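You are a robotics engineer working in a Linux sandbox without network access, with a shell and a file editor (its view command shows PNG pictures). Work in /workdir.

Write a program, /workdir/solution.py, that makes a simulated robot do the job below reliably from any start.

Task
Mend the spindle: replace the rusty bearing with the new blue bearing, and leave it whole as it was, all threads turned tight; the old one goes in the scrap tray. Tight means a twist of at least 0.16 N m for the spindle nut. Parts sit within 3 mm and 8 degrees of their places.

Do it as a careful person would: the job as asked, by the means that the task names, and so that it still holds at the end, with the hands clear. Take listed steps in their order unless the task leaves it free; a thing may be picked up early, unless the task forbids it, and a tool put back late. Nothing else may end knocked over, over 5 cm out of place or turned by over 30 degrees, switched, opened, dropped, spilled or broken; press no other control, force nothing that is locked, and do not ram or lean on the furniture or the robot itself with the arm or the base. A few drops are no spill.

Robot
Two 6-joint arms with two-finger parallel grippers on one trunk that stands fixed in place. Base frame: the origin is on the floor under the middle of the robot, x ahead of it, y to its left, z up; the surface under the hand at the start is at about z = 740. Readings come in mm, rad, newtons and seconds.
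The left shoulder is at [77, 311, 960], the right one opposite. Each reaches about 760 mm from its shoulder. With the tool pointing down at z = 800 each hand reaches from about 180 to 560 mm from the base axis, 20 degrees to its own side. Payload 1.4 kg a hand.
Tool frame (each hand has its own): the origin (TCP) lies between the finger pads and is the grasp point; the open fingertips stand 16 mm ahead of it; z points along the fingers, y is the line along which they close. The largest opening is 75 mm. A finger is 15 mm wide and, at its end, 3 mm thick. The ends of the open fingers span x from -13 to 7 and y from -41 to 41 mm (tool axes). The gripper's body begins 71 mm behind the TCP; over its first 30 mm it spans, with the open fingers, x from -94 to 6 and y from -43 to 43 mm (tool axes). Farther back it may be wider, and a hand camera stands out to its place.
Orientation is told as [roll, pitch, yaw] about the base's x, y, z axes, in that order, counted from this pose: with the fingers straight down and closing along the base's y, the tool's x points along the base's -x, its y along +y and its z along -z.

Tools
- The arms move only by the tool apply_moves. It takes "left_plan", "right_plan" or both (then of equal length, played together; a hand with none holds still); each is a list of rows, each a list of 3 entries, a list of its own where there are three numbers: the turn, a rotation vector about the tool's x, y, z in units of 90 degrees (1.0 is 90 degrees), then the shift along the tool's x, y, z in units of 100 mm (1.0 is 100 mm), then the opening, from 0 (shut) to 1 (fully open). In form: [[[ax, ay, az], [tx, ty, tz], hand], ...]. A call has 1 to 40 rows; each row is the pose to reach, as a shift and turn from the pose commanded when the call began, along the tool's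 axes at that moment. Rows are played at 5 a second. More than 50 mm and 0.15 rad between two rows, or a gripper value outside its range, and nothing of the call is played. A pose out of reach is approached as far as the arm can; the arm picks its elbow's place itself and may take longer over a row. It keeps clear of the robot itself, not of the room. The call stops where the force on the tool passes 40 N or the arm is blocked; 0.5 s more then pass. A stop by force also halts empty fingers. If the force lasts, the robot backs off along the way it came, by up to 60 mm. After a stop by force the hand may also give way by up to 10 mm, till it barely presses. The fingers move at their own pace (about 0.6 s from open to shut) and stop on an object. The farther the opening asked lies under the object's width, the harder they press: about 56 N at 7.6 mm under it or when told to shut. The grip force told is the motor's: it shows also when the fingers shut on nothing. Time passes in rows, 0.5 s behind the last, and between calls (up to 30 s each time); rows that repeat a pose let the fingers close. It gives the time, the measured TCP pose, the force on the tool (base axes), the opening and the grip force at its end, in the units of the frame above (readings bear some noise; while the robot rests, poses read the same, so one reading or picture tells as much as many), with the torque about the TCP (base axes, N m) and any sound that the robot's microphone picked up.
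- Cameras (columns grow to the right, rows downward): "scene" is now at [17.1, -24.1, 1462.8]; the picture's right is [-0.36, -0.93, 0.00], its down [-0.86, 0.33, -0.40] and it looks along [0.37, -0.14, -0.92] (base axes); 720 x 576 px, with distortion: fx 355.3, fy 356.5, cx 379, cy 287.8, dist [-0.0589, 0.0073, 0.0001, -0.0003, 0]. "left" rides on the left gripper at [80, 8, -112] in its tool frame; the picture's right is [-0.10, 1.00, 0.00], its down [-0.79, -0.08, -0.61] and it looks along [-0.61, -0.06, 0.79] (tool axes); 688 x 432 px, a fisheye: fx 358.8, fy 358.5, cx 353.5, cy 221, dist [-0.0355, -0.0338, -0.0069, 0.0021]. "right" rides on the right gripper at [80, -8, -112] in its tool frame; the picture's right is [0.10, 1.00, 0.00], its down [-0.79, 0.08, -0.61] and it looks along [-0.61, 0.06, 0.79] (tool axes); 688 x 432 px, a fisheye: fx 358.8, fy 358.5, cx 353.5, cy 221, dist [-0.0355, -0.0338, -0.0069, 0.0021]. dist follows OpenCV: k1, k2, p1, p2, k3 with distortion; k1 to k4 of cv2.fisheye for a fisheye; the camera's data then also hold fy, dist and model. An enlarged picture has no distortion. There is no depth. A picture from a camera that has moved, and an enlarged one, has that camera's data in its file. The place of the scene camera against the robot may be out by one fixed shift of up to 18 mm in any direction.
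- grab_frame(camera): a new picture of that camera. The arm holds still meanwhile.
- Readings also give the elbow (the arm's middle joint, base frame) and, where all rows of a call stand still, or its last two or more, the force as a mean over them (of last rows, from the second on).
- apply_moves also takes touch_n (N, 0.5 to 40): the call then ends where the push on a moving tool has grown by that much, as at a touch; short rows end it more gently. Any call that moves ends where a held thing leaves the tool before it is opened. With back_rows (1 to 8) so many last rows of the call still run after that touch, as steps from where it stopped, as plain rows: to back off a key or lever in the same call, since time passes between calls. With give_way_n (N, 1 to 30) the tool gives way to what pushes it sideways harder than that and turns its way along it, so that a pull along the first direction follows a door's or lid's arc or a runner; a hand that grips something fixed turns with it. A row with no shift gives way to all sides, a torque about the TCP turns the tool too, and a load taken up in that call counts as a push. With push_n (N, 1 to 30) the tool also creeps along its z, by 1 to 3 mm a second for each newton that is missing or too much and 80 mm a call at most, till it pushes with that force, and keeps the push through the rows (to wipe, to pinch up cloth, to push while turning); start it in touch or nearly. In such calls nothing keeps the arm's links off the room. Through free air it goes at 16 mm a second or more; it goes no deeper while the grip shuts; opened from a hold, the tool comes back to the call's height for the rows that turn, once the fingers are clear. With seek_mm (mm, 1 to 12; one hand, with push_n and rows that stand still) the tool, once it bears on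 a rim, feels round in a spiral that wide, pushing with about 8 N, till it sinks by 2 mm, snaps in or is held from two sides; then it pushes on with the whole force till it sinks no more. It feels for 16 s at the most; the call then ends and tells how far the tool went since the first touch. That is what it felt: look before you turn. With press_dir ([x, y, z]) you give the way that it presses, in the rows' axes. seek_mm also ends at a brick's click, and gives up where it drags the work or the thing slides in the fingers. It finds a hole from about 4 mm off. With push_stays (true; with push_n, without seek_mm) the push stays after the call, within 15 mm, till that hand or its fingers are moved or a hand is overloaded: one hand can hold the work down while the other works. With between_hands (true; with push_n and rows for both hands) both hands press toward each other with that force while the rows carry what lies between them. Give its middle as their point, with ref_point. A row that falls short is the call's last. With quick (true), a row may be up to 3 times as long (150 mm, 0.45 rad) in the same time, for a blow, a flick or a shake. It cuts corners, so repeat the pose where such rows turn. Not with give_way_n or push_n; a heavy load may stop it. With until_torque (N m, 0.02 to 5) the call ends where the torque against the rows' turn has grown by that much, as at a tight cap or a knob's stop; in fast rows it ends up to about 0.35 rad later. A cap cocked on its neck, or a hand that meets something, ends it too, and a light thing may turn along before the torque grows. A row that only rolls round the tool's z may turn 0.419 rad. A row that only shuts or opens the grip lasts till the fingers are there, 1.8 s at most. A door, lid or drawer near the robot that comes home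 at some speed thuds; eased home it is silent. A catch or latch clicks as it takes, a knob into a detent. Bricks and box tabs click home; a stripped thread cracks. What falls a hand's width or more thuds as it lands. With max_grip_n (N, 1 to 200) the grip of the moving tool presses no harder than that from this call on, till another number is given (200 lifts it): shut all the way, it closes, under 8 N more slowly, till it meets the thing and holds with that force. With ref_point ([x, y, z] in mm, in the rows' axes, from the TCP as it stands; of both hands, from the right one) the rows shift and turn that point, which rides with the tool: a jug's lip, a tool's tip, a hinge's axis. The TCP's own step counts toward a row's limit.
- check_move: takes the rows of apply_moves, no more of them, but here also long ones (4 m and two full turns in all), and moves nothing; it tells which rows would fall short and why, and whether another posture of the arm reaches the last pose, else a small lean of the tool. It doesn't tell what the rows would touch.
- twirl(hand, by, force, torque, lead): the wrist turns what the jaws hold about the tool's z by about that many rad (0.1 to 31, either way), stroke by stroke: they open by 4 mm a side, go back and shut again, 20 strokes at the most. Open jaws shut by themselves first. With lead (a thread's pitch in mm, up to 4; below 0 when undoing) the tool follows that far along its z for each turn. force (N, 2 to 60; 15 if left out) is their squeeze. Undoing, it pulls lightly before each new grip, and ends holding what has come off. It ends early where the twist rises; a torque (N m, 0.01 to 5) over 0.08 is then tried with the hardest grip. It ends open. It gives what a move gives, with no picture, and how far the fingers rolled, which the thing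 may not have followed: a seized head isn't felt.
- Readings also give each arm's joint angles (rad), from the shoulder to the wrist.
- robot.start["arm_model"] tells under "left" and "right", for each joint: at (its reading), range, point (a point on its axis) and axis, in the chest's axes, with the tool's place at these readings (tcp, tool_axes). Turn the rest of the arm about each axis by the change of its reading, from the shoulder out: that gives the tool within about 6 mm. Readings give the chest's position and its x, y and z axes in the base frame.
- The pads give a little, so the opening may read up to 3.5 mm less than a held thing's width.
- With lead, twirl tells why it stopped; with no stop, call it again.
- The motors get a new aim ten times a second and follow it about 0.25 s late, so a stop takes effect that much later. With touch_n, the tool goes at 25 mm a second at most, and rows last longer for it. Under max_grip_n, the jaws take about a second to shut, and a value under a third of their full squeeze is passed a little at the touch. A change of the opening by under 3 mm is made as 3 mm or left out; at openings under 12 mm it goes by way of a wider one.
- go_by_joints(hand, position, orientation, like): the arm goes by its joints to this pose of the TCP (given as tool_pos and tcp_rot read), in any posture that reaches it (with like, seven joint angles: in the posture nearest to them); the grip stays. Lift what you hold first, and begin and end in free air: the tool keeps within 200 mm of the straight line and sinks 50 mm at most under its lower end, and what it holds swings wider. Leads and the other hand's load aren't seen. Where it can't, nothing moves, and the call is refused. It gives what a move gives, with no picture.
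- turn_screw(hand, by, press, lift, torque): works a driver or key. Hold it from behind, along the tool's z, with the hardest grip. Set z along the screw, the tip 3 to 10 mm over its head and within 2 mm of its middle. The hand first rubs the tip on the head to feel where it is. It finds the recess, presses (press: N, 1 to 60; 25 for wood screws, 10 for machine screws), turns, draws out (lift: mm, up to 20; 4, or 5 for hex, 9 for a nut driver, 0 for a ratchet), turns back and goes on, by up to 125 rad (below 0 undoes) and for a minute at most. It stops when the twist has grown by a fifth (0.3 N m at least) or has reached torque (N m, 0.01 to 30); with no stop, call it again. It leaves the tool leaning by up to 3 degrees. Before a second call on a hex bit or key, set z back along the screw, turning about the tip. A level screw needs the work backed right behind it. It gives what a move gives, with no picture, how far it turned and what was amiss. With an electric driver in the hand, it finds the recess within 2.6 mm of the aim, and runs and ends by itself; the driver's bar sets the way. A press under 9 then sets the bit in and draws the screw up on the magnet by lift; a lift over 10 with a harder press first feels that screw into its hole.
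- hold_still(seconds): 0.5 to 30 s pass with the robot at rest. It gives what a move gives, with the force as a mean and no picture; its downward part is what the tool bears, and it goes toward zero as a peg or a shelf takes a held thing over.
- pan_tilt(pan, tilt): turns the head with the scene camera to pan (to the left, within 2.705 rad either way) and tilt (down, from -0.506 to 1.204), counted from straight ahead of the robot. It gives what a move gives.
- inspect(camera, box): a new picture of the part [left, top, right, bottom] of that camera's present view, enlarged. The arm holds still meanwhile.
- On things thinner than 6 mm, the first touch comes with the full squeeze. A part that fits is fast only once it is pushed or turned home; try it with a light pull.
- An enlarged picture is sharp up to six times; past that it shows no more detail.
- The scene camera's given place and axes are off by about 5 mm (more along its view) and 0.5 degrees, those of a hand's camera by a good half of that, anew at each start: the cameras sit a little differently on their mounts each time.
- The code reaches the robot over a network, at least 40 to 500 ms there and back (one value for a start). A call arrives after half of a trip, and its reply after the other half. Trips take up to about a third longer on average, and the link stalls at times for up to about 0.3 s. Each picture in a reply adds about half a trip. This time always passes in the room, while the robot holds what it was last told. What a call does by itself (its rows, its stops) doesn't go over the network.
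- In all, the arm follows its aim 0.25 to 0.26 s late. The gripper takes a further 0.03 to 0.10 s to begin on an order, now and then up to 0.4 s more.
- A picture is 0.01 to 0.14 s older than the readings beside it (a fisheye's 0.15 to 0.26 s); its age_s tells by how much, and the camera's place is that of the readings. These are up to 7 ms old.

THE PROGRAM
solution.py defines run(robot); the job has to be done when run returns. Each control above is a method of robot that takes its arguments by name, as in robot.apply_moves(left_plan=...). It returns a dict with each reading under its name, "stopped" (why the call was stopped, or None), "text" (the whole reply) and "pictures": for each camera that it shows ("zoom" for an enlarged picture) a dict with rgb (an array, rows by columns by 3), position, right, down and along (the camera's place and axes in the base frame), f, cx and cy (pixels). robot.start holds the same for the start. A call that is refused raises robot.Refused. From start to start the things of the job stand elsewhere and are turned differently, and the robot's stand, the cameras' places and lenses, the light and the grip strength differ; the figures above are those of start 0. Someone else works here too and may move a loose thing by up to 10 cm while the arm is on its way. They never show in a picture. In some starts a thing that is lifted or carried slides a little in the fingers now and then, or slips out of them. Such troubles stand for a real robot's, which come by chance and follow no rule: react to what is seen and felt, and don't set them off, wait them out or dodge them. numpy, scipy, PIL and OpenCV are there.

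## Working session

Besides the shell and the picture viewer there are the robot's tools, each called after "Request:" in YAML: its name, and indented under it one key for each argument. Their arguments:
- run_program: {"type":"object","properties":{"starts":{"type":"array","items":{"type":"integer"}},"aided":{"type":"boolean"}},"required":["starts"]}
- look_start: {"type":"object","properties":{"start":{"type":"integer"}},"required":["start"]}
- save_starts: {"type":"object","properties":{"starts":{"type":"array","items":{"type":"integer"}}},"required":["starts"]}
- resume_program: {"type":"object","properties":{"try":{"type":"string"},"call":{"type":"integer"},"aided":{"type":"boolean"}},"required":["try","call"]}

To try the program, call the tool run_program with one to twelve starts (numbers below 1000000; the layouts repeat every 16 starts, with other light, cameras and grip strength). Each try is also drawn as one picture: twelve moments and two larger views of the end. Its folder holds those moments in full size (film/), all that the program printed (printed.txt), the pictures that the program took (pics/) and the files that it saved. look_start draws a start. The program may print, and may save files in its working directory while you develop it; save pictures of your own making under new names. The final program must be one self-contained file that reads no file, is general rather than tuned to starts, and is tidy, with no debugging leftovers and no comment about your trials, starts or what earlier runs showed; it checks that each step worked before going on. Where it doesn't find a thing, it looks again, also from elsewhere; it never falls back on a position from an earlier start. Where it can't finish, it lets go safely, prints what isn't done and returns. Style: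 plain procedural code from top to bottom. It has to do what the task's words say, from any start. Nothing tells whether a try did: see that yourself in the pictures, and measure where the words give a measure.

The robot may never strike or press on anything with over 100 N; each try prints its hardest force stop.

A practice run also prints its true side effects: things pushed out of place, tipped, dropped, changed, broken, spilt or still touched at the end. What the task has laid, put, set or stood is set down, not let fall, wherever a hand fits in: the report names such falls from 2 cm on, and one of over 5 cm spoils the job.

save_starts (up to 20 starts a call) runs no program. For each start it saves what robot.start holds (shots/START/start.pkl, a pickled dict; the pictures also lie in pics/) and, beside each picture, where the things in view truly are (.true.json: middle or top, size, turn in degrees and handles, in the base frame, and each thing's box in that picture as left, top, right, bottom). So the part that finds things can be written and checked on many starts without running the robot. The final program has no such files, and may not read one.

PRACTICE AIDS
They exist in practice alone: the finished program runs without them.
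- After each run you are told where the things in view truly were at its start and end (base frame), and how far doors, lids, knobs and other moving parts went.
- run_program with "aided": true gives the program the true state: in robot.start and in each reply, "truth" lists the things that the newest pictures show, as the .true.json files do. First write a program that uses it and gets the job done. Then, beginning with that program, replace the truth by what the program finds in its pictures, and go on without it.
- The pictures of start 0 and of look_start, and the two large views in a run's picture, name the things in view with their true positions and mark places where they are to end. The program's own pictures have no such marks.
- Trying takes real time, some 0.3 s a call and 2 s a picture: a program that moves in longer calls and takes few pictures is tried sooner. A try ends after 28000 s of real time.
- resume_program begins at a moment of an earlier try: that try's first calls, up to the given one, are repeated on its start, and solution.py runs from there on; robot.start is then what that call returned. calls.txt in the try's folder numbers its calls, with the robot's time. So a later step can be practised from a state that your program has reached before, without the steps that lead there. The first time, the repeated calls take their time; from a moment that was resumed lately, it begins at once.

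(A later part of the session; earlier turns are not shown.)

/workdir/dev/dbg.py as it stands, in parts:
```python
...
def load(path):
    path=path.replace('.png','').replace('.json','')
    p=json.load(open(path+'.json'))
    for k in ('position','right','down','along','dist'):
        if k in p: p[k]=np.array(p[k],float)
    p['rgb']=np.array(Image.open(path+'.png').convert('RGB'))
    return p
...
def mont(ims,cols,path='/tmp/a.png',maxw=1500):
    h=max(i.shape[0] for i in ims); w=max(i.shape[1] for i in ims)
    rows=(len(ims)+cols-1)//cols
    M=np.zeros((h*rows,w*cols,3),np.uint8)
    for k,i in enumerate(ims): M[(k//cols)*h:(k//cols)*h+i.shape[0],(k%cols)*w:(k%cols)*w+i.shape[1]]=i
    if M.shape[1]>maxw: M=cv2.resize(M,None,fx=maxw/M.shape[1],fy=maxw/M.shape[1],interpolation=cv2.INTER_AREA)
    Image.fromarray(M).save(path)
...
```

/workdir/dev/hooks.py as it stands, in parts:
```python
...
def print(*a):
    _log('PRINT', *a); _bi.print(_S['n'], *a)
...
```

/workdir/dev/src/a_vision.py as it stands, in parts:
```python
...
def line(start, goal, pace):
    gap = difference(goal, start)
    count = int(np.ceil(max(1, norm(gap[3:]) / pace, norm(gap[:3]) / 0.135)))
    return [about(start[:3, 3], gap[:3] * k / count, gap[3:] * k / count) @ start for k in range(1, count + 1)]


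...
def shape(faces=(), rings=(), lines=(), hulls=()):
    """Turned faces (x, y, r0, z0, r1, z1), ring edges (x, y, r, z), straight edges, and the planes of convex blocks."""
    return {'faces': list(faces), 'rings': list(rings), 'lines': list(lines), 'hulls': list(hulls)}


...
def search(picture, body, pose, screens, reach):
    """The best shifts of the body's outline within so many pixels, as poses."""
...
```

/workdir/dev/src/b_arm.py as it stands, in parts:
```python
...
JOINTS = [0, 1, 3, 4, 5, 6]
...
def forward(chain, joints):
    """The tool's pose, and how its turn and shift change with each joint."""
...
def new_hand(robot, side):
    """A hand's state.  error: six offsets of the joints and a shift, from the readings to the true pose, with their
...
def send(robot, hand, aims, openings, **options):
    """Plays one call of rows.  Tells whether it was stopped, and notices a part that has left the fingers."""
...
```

Request:
run_program:
  starts: [4]
  aided: true

```text
start 4: the program ran to its end; ended at 49 s after 12 calls; force stops 0; side effects: none; picture: runs/027_start4/film.png
truly, at the start (base frame, mm): blue bearing middle [556.0, -224.0, 746.0], turned 163.0 degrees; spindle housing middle [530.0, 100.0, 807.0], turned -90.0 degrees; belt pulley middle [530.0, 100.0, 841.0], turned -90.0 degrees; spindle nut middle [530.0, 100.0, 861.0], turned -90.0 degrees; scrap tray top [385.0, -54.0, 744.0], turned -86.0 degrees; scrap tray middle [385.0, -54.0, 753.0], turned -86.0 degrees
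truly, at the end (base frame, mm): blue bearing middle [556.0, -224.0, 746.0], turned 163.0 degrees; spindle housing middle [530.0, 100.0, 807.0], turned -90.0 degrees; belt pulley middle [530.0, 100.0, 841.0], turned -90.0 degrees; spindle nut middle [530.0, 100.0, 861.0], turned -90.0 degrees; scrap tray top [385.0, -54.0, 744.0], turned -86.0 degrees; spindle leaflet middle [797.0, 76.0, 873.0], turned -110.0 degrees; scrap tray middle [385.0, -54.0, 753.0], turned -86.0 degrees
.   ] off [14.083 -6.51   5.141] F [3.8, -2.4, 0.6] 
     ["left joints allow a turn about the tool's z of"]
(530, 100, 935, 15, 0) want [0.403 1.043 0.385 1.426 1.571 0.   ] 
   mine [0.402 1.04  0.429 1.359 1.571 0.   ] read [0.401 1.044 0.421 1.363 1.571 0.   ] off [ 9.114 -3.312 -8.235] F [8.3, -3.6, 0.3] 
     ["left joints allow a turn about the tool's z of"]
(530, 100, 935, 20, 0) want [0.403 0.859 0.742 1.192 1.571 0.   ] 
   mine [0.404 0.857 0.767 1.186 1.571 0.001] read [0.403 0.857 0.766 1.187 1.571 0.   ] off [-3.353  0.561 -5.997] F [0.6, 0.0, -0.2] 
     ["left joints allow a turn about the tool's z of"]
(530, 100, 935, 25, 0) want [0.403 0.718 1.008 0.979 1.571 0.   ] 
   mine [ 0.403  0.725  1.014  0.979  1.568 -0.002] read [ 0.403  0.724  1.016  0.977  1.569 -0.002] off [-1.311 -0.155 -5.363] F [4.5, -2.0, 1.7] 
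     ["left joints allow a turn about the tool's z of"]
(530, 100, 935, 25, 60) want [0.464 0.986 0.503 1.448 1.959 1.068] 
   mine [0.464 0.986 0.505 1.417 1.958 1.069] read [0.464 0.976 0.524 1.407 1.958 1.068] off [ 6.077 -3.659  0.237] F [-2.7, 0.9, -2.6] 
     ["left joints allow a turn about the tool's z of"]
(530, 100, 935, 25, 75) want [0.469 0.991 0.495 1.496 1.997 1.335] 
   mine [0.47  1.011 0.441 1.395 1.998 1.343] read [0.469 1.004 0.454 1.388 1.998 1.34 ] off [ 28.881 -14.735   9.735] F [-3.0, 2.9, -2.9] 
     ["left joints allow a turn about the tool's z of"]
(530, 100, 935, 30, 0) want [0.403 0.612 1.209 0.797 1.571 0.   ] 
   mine [ 0.405  0.612  1.214  0.799  1.573 -0.   ] read [0.405 0.613 1.213 0.801 1.571 0.   ] off [-1.699 -0.158 -1.76 ] F [-3.4, 1.6, -0.2] 
     ["left joints allow a turn about the tool's z of"]
(560, 90, 935, 30, 0) want [0.398 0.773 0.941 0.905 1.571 0.   ] 
   mine [ 0.399  0.774  0.952  0.9    1.572 -0.001] read [ 0.398  0.775  0.949  0.902  1.571 -0.002] off [-1.39   0.164 -4.36 ] F [5.7, -0.8, 0.8] 
     ["left joints allow a turn about the tool's z of"]
(590, 80, 935, 30, 0) want [0.394 1.039 0.451 1.129 1.571 0.   ] 
   mine [ 0.396  1.039  0.461  1.132  1.57  -0.001] read [ 0.394  1.04   0.456  1.134  1.569 -0.002] off [-2.482 -0.017 -3.66 ] F [-3.8, 1.9, -2.2] 
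     ["left joints allow a turn about the tool's z of"]
(560, 90, 935, 30, 0) want [0.398 0.773 0.941 0.905 1.571 0.   ] 
   mine [ 0.4    0.782  0.933  0.913  1.572 -0.002] read [ 0.4    0.782  0.935  0.913  1.573 -0.002] off [-0.89  -0.536 -3.16 ] F [5.6, -2.4, 1.0] 
     ["left joints allow a turn about the tool's z of"]
```

```bash
cd /workdir/runs; head -22 027_start4/printed.txt | cut -c1-220; ls -la 026_start4 026_start2 | head -30
```

```text
[[  59.88   300.024  919.2  ]
 [  77.076  310.331  960.1  ]
 [  97.971  322.839 1223.   ]
 [ 311.82   450.925 1261.8  ]
 [ 345.712  471.338 1187.8  ]
 [ 311.72   451.225 1152.5  ]] [-0.539  0.093  1.564  1.484  1.577 -0.539]
(480, 120, 960, 15, 0) want [0.405 0.686 0.93  1.263 1.571 0.   ] 
   mine [ 0.405  0.686  0.936  1.261  1.571 -0.003] read [ 0.405  0.686  0.935  1.262  1.573 -0.002] off [-0.421  0.781 -1.459] F [-0.7, 1.1, -1.8] 
     ["left joints allow a turn about the tool's z of"]
(520, 105, 940, 15, 0) want [0.401 0.996 0.453 1.431 1.571 0.   ] 
   mine [0.402 0.995 0.441 1.375 1.569 0.   ] read [0.401 0.993 0.443 1.374 1.569 0.   ] off [14.083 -6.51   5.141] F [3.8, -2.4, 0.6] 
     ["left joints allow a turn about the tool's z of"]
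(530, 100, 935, 15, 0) want [0.403 1.043 0.385 1.426 1.571 0.   ] 
   mine [0.402 1.04  0.429 1.359 1.571 0.   ] read [0.401 1.044 0.421 1.363 1.571 0.   ] off [ 9.114 -3.312 -8.235] F [8.3, -3.6, 0.3] 
     ["left joints allow a turn about the tool's z of"]
(530, 100, 935, 20, 0) want [0.403 0.859 0.742 1.192 1.571 0.   ] 
   mine [0.404 0.857 0.767 1.186 1.571 0.001] read [0.403 0.857 0.766 1.187 1.571 0.   ] off [-3.353  0.561 -5.997] F [0.6, 0.0, -0.2] 
     ["left joints allow a turn about the tool's z of"]
(530, 100, 935, 25, 0) want [0.403 0.718 1.008 0.979 1.571 0.   ] 
   mine [ 0.403  0.725  1.014  0.979  1.568 -0.002] read [ 0.403  0.724  1.016  0.977  1.569 -0.002] off [-1.311 -0.155 -5.363] F [4.5, -2.0, 1.7] 
     ["left joints allow a turn about the tool's z of"]
(530, 100, 935, 25, 60) want [0.464 0.986 0.503 1.448 1.959 1.068] 
026_start2:
total 1352
drwxr-xr-x  4 agent agent    4096 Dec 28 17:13 .
drwxr-xr-x 75 agent agent    4096 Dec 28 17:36 ..
-rw-r--r--  1 agent agent   11248 Jan  1  1970 calls.txt
drwxr-xr-x  2 agent agent    4096 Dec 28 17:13 film
-rw-r--r--  1 agent agent 1210339 Jan  1  1970 film.png
-rw-r--r--  1 agent agent   60576 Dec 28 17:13 log.txt
drwxr-xr-x  2 agent agent    4096 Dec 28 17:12 pics
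-rw-r--r--  1 agent agent     115 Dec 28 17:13 printed.txt
-rw-r--r--  1 agent agent   71186 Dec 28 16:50 solution.py

026_start4:
total 1308
drwxr-xr-x  4 agent agent    4096 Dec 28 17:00 .
drwxr-xr-x 75 agent agent    4096 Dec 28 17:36 ..
-rw-r--r--  1 agent agent    6157 Jan  1  1970 calls.txt
drwxr-xr-x  2 agent agent    4096 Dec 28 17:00 film
-rw-r--r--  1 agent agent 1214781 Jan  1  1970 film.png
-rw-r--r--  1 agent agent   19667 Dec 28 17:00 log.txt
drwxr-xr-x  2 agent agent    4096 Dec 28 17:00 pics
-rw-r--r--  1 agent agent     613 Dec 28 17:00 printed.txt
-rw-r--r--  1 agent agent   71186 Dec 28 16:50 solution.py
```

```bash
cd /workdir/dev; cat > /tmp/exp.py <<'EOF'

def run(robot):
    np.set_printoptions(precision=3, suppress=True, linewidth=200)
    h = new_hand(robot, 'left')
    last = {}
    class R:
        def apply_moves(s, **k):
            last['r'] = robot.apply_moves(**k); return last['r']
    for n, q in enumerate([(0.4, 0.3, 1.5, 1.3, 1.57, 0), (0.4, 0.3, 1.5, 1.4, 1.57, 0), (0.4, 0.3, 1.5, 1.48, 1.57, 0), (0.4, 0.7, 0.9, 1.3, 1.57, 0), (0.4, 0.7, 0.9, 1.4, 1.57, 0), (0.4, 0.7, 0.9, 1.48, 1.57, 0),
              (0.4, 0.85, 0.7, 1.3, 1.57, 0), (0.4, 0.85, 0.7, 1.4, 1.57, 0), (0.4, 0.85, 0.7, 1.48, 1.57, 0), (0.4, 0.95, 0.5, 1.3, 1.57, 0), (0.4, 0.95, 0.5, 1.4, 1.57, 0), (0.4, 0.95, 0.5, 1.48, 1.57, 0), (0.4, 0.95, 0.5, 1.2, 1.57, 0), (0.4, 1.0, 0.35, 1.2, 1.57, 0), (0.4, 1.05, 0.25, 1.2, 1.57, 0), (0.4, 0.95, 0.5, 1.2, 1.57, 0)]):
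        g = forward(h['chain'], np.array(q))[0]
        c = inv(h['aim']) @ g
        t = robot.check_move(left_plan=[[(Rotation.from_matrix(c[:3, :3]).as_rotvec() / (np.pi / 2)).tolist(), (c[:3, 3] / 100).tolist(), 1.0]])['text']
        send(R(), h, line(h['aim'], g, 20) + [g] * 3, [1] * 40)
        r = last['r']
        print(q[1:4], 'read', np.array(r['left_joint angles'])[JOINTS][1:4], 'off', (h['read'] - h['aim'])[:3, 3].round(0), '|', t[:170].replace('\n', ' '), '|', [l[:200] for l in r['text'].split('\n') if 'short' in l or 'reach' in l or 'limit' in l])
    print(r['text'])
EOF
cat src/a_vision.py src/b_arm.py /tmp/exp.py > ../solution.py
```

```text
(no output)
```

Request:
run_program:
  starts: [4]
  aided: true

```text
start 4: the program ran to its end; ended at 39 s after 32 calls; force stops 0; side effects: none; picture: runs/028_start4/film.png
truly, at the start (base frame, mm): blue bearing middle [556.0, -224.0, 746.0], turned 163.0 degrees; spindle housing middle [530.0, 100.0, 807.0], turned -90.0 degrees; belt pulley middle [530.0, 100.0, 841.0], turned -90.0 degrees; spindle nut middle [530.0, 100.0, 861.0], turned -90.0 degrees; scrap tray top [385.0, -54.0, 744.0], turned -86.0 degrees; scrap tray middle [385.0, -54.0, 753.0], turned -86.0 degrees
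truly, at the end (base frame, mm): blue bearing middle [556.0, -224.0, 746.0], turned 163.0 degrees; spindle housing middle [530.0, 100.0, 807.0], turned -90.0 degrees; belt pulley middle [530.0, 100.0, 841.0], turned -90.0 degrees; spindle nut middle [530.0, 100.0, 861.0], turned -90.0 degrees; scrap tray top [385.0, -54.0, 744.0], turned -86.0 degrees; spindle leaflet middle [797.0, 76.0, 873.0], turned -110.0 degrees; scrap tray middle [385.0, -54.0, 753.0], turned -86.0 degrees
(0.3, 1.5, 1.3) read [0.297 1.497 1.309] off [-1.  1.  2.] | every row is in reach | []
(0.3, 1.5, 1.4) read [0.297 1.497 1.396] off [ 2. -1.  1.] | every row is in reach | []
(0.3, 1.5, 1.48) read [0.297 1.497 1.482] off [ 0. -1.  1.] | every row is in reach | []
(0.7, 0.9, 1.3) read [0.691 0.901 1.309] off [-2.  3.  4.] | every row is in reach | []
(0.7, 0.9, 1.4) read [0.691 0.902 1.398] off [0. 2. 3.] | every row is in reach | []
(0.7, 0.9, 1.48) read [0.693 0.902 1.47 ] off [2. 0. 2.] | every row is in reach | []
(0.85, 0.7, 1.3) read [0.84  0.7   1.309] off [-1.  2.  4.] | every row is in reach | []
(0.85, 0.7, 1.4) read [0.843 0.707 1.398] off [-0.  1.  1.] | every row is in reach | []
(0.85, 0.7, 1.48) read [0.841 0.723 1.454] off [ 3.  0. -2.] | every row is in reach | []
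(0.95, 0.5, 1.3) read [0.944 0.522 1.3  ] off [-2.  2. -3.] | every row is in reach | []
(0.95, 0.5, 1.4) read [0.946 0.51  1.393] off [ 0.  1. -1.] | every row is in reach | []
(0.95, 0.5, 1.48) read [0.948 0.496 1.4  ] off [19. -7.  3.] | every row is in reach | []
(0.95, 0.5, 1.2) read [0.939 0.534 1.187] off [-1.  2. -4.] | every row is in reach | []
(1.0, 0.35, 1.2) read [0.956 0.414 1.169] off [-1.  2.  5.] | every row is in reach | []
(1.05, 0.25, 1.2) read [0.997 0.412 1.122] off [ -1.   2. -16.] | every row is in reach | []
(0.95, 0.5, 1.2) read [0.929 0.538 1.169] off [2. 1. 1.] | every row is in reach | []
clock: 39.2
left_tool_pos: [564.3, 88.4, 971.7]
left_tcp_rot: [0.002, -0.506, -0.403]
left_force: [3.6, -0.9, 2.0]
left_mean force: [6.09, -2.81, 1.84]
left_wrist_torque: [0.02, -0.04, 0.0]
left_gripper_width: 75.1
left_grip_force: 0.0
left_joint angles: [0.398, 0.929, 0.0, 0.538, 1.169, 1.571, -0.005]
left_elbow: [272.8, 210.2, 1118.0]
right_tool_pos: [291.2, -162.5, 1024.0]
right_tcp_rot: [0.009, 0.0, 0.002]
right_force: [0.6, -0.6, 0.3]
right_mean force: [-0.43, -0.1, 0.21]
right_wrist_torque: [0.02, 0.01, 0.03]
right_gripper_width: 75.1
right_grip_force: 0.0
right_joint angles: [0.459, 0.145, 0.0, 1.496, 1.497, 1.564, 0.457]
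right_elbow: [112.1, -274.0, 1220.8]
left joints allow a turn about the tool's z of: [2.094, -2.094]
chest position: [0.0, -0.0, 960.1]
chest axes: [[1.0, 0.0, 0.0], [0.0, 1.0, 0.0], [0.0, 0.0, 1.0]]
head pan, tilt: [0.101, 1.044]
```

```bash
cd /workdir/runs; cut -c1-330 028_start4/printed.txt | head -16
```

```text
(0.3, 1.5, 1.3) read [0.297 1.497 1.309] off [-1.  1.  2.] | every row is in reach | []
(0.3, 1.5, 1.4) read [0.297 1.497 1.396] off [ 2. -1.  1.] | every row is in reach | []
(0.3, 1.5, 1.48) read [0.297 1.497 1.482] off [ 0. -1.  1.] | every row is in reach | []
(0.7, 0.9, 1.3) read [0.691 0.901 1.309] off [-2.  3.  4.] | every row is in reach | []
(0.7, 0.9, 1.4) read [0.691 0.902 1.398] off [0. 2. 3.] | every row is in reach | []
(0.7, 0.9, 1.48) read [0.693 0.902 1.47 ] off [2. 0. 2.] | every row is in reach | []
(0.85, 0.7, 1.3) read [0.84  0.7   1.309] off [-1.  2.  4.] | every row is in reach | []
(0.85, 0.7, 1.4) read [0.843 0.707 1.398] off [-0.  1.  1.] | every row is in reach | []
(0.85, 0.7, 1.48) read [0.841 0.723 1.454] off [ 3.  0. -2.] | every row is in reach | []
(0.95, 0.5, 1.3) read [0.944 0.522 1.3  ] off [-2.  2. -3.] | every row is in reach | []
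(0.95, 0.5, 1.4) read [0.946 0.51  1.393] off [ 0.  1. -1.] | every row is in reach | []
(0.95, 0.5, 1.48) read [0.948 0.496 1.4  ] off [19. -7.  3.] | every row is in reach | []
(0.95, 0.5, 1.2) read [0.939 0.534 1.187] off [-1.  2. -4.] | every row is in reach | []
(1.0, 0.35, 1.2) read [0.956 0.414 1.169] off [-1.  2.  5.] | every row is in reach | []
(1.05, 0.25, 1.2) read [0.997 0.412 1.122] off [ -1.   2. -16.] | every row is in reach | []
(0.95, 0.5, 1.2) read [0.929 0.538 1.169] off [2. 1. 1.] | every row is in reach | []
```

```bash
cd /workdir/runs; grep -v "fit " 026_start4/log.txt | awk '$1>=210 && $1<=229' | cut -c1-130; ls 026_start4/pics | grep png | tr '\n' ' '; grep -h comes_off 026_start*/log.txt 025_start[015]/log.txt | wc -l; python3 - <<'EOF'
import glob,re
import numpy as np
out={'True':[],'False':[]}
for f in glob.glob('/workdir/runs/026_start*/log.txt'):
    if 'start4' in f: continue
    prev=None
    for l in open(f):
        m=re.search(r'(play \w+|comes_off (\w+)) l \[([^\]]*)\]',l)
        if m:
            p=np.array(m[3].split(),float)
            if m[2]: out[m[2]].append(p-prev)
            else: prev=p
for k,v in out.items():
    v=np.array(v); print(k,len(v),'dz',v[:,2].min().round(1),v[:,2].max().round(1),'dxy',np.hypot(v[:,0],v[:,1]).max().round(1))
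EOF
```

```text
 210  698.3    travel l [-282.3  364.3  273.6] [-0.3  1.7 19.5] w54.1 tw-0.02
 212  706.0   travel l [-76.2  24.3 211.3] [ -1.3 -13.5 -22.6] w54.1 tw0.01
 213  706.0   recognise nut 0.13 [  0.1   0.1 122.6] tilt 0
 214  712.2   travel l [ 42.   86.1 109.5] [ -2.4 -25.2 -79.5] w54.1 tw0.02
 215  712.2   recognise nut 0.31 [26.8 -2.7 16.3] tilt 90
 216  718.5   travel l [-46.3  74.6 129. ] [ -1.2 -13.2 -15.1] w54.1 tw-0.08
 217  718.5   recognise nut 0.26 [14.7 51.9 15.9] tilt 91
 218  724.6   travel l [-67.2 -87.3 119.7] [ -0.4 -23.4  13. ] w54.1 tw0.01
 219  724.6   recognise nut 0.31 [ 10.9 -64.1  15.8] tilt 89
 220  730.8   travel l [-114.3   77.3  131.8] [ -1.2 -13.5 -17.4] w54.1 tw0.01
 221  730.8   recognise nut 0.25 [-27.5  35.8  16. ] tilt 90
 222  736.5   travel l [-109.5  -27.2  132.8] [ -1.6 -13.6 -30.4] w54.1 tw-0.03
 223  736.5   recognise nut 0.25 [-37.  -44.8  -0.3] tilt 0
 224  741.7   travel l [-147.4   27.1  133.6] [ -1.5 -13.5 -26.3] w54.1 tw0.01
 225  741.7   recognise nut 0.42 [-27.8   0.1   1. ] tilt 0
 226  747.8   travel l [-197.8 -132.5  136.5] [ -1.7 -14.1 -48.9] w54.1 tw-0.02
 227  747.8   recognise nut 0.34 [-199.5 -178.6   15.7] tilt 90
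 228  753.1   travel l [-206.9  -78.1  136.5] [ -1.7 -14.1 -44.7] w54.1 tw0.01
 229  753.1   recognise nut 0.23 [-203.9 -108.5   15.9] tilt 90
 229  753.1  PRINT Trying again: the nut is nowhere to be seen
 229  753.1  seek nut
 229  753.1   survey 
000_left.png 000_right.png 000_scene.png 005_scene.png 006_zoom.png 007_scene.png 008_zoom.png 011_zoom.png 012_zoom.png 015_zoom.png 018_zoom.png 022_zoom.png 026_zoom.png 073_zoom.png 121_zoom.png 132_scene.png 134_zoom.png 137_zoom.png 149_zoom.png 207_zoom.png 253_zoom.png 255_scene.png 257_zoom.png 259_zoom.png 261_zoom.png 263_zoom.png 265_zoom.png 268_zoom.png 270_zoom.png 272_zoom.png 274_zoom.png 276_scene.png 278_zoom.png 280_zoom.png 282_zoom.png 284_zoom.png 286_zoom.png 288_zoom.png 291_zoom.png 293_zoom.png 295_zoom.png 297_scene.png 299_zoom.png 301_zoom.png 303_zoom.png 305_zoom.png 307_zoom.png 309_zoom.png 312_zoom.png 314_zoom.png 316_zoom.png 98
True 11 dz 5.7 8.6 dxy 2.1
False 61 dz -0.9 5.3 dxy 2.4
```

```bash
cd /workdir/dev; python3 - <<'EOF'
from dbg import *
ims=[load(f'/workdir/runs/026_start4/pics/{n}_zoom.png')['rgb'] for n in (257,259,261,263,265,268,270)]
s=load('/workdir/runs/026_start4/pics/255_scene.png')['rgb']; print(ims[0].shape, s.shape)
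ims.append(cv2.resize(s[150:350,300:500],ims[0].shape[1::-1],interpolation=cv2.INTER_CUBIC))
mont(ims,4)
EOF
```

```text
(688, 688, 3) (576, 720, 3)
```

View /tmp/a.png

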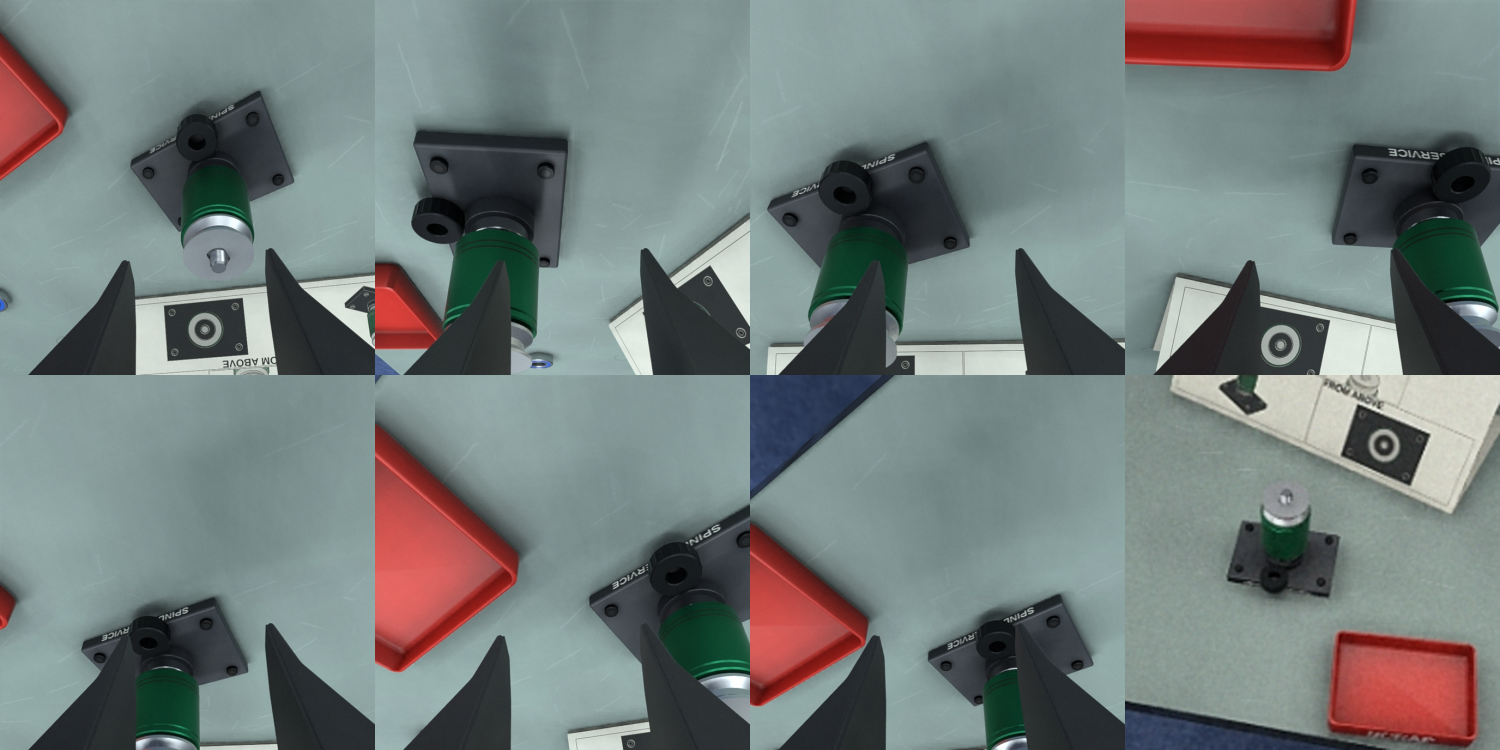

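```bash
cd /workdir/runs; python3 - <<'EOF'
import glob,re
for f in sorted(glob.glob('/workdir/runs/026_start*/log.txt')):
    L=open(f).read().split('screw_down')
    if len(L)<2: continue
    s=[]
    for l in L[-1].split('\n'):
        m=re.search(r'play (\w+) l \[[^\]]*\] \[([^\]]*)\] w(\S+) tw(\S+)',l)
        if m: s.append(('*' if m[1]=='True' else '')+m[4]+(f"@{float(m[2].split()[2]):.0f}" if len(s)>8 else ''))
        m=re.search(r'truth spindle nut \(([^)]*)\) (\S+)',l)
        if m and len(s)>8: s.append(f"[{m[2][:-2]}]")
    print(f.split('/')[-2][9:],' '.join(s)); print('    ',[l[30:150] for l in L[-1].split('\n') if 'STOP' in l][:1])
EOF
```

```text
10 0.05 0.05 0.0 0.09 0.09 0.08 0.09 0.06 0.12 [86] 0.09@-110 [-1] *-0.18@-18 0.2@-18 [-3] 0.28@-19 [-4] 0.31@-21 [-6] 0.31@-23 [-8] 0.33@-25 [-10] 0.35@-27 [-12] 0.34@-29 [-14] 0.36@-31 [-15] 0.42@-32
     [' row 15 (left hand): the torque grew by the amount asked; the commanded pose is now the measured one']
11 0.09 0.13 0.12 0.07 0.09 0.07 0.1 0.1 0.1 [-52] 0.07@-97 [-154] *-0.12@-20 0.21@-20 [-155] 0.26@-21 [-157] 0.31@-23 [-158] 0.32@-25 [-161] 0.34@-27 [-162] 0.37@-28 [-164] 0.33@-30 [-166] 0.37@-32 [-168] 0.4@-34 [-169] 0.47@-36
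     [' row 17 (left hand): the torque grew by the amount asked; the commanded pose is now the measured one']
12 0.08 0.09 0.11 0.1 0.12 0.1 0.11 0.08 0.08 [124] 0.06@-102 [29] *-0.14@-17 [28] 0.22@-18 [27] 0.32@-19 [26] 0.32@-21 [24] 0.31@-23 [22] 0.34@-25 [20] 0.39@-27 [18] 0.35@-29 [16] 0.41@-31
     [' row 16 (left hand): the torque grew by the amount asked; the commanded pose is now the measured one']
13 0.09 0.05 0.07 0.05 0.12 0.11 0.04 0.13 0.1 [104] 0.1@-124 [16] *-0.16@-30 0.18@-31 [15] 0.34@-32 [13] 0.31@-34 [12] 0.29@-35 [10] 0.3@-38 [8] 0.35@-40 [6] 0.35@-42 [4] 0.39@-43 0.58@-44
     [' row 15 (left hand): the torque grew by the amount asked; the commanded pose is now the measured one']
14 0.06 0.05 0.12 0.12 0.09 0.12 0.09 0.09 0.07 [123] 0.07@-104 [24] *-0.22@-23 [23] 0.22@-24 [22] 0.28@-25 [20] 0.32@-27 [19] 0.37@-28 [17] 0.43@-30
     [' row 16 (left hand): the torque grew by the amount asked; the commanded pose is now the measured one']
15 0.12 0.07 0.11 0.1 0.08 0.11 0.07 0.07 0.07 [-100] [80] 0.08@-117 [-7] *-0.13@-24 [-8] 0.24@-25 [-9] 0.31@-26 [-11] 0.27@-28 [-13] 0.26@-30 [-15] 0.28@-32 [-17] 0.37@-34 [-18] 0.36@-36 [-20] 0.36@-38 [-22] 0.51@-39
     [' row 15 (left hand): the torque grew by the amount asked; the commanded pose is now the measured one']
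2 0.09 0.08 0.15 0.08 0.04 0.04 -0.04 0.06 0.07 [124] 0.07@-103 [35] *-0.17@-12 0.22@-12 [33] 0.25@-14 [32] 0.32@-16 [30] 0.3@-17 [28] 0.33@-19 [26] 0.36@-21 [24] 0.35@-23 [22] 0.39@-25
     [' row 15 (left hand): the torque grew by the amount asked; the commanded pose is now the measured one']
3 0.06 0.1 0.05 0.1 0.11 0.11 0.1 0.12 0.09 [131] 0.08@-96 [45] *-0.08@-1 0.27@-2 [43] 0.31@-3 [42] 0.29@-5 [40] 0.4@-7 [38] 0.35@-9 [36] 0.36@-11 [34] 0.3@-12 0.57@-14
     [' row 14 (left hand): the torque grew by the amount asked; the commanded pose is now the measured one']
6 0.09 0.07 0.01 0.11 0.09 0.06 0.11 0.14 0.08 [85] 0.12@-112 [-1] *-0.17@-18 0.19@-19 [-3] 0.19@-21 [-5] 0.25@-22 [-7] 0.29@-24 [-8] 0.29@-26 [-10] 0.35@-28 [-12] 0.32@-30 [-14] 0.35@-32 [-16] 0.45@-34
     [' row 14 (left hand): the torque grew by the amount asked; the commanded pose is now the measured one']
7 0.11 0.08 0.11 0.08 0.13 0.09 0.16 0.1 0.08 [123] 0.1@-103 [25] *-0.14@-20 0.17@-21 [24] 0.26@-22 [22] 0.28@-24 [20] 0.3@-26 [18] 0.31@-28 [17] 0.35@-29 [15] 0.37@-31 [12] 0.35@-34 [11] 0.42@-35
     [' row 16 (left hand): the torque grew by the amount asked; the commanded pose is now the measured one']
```

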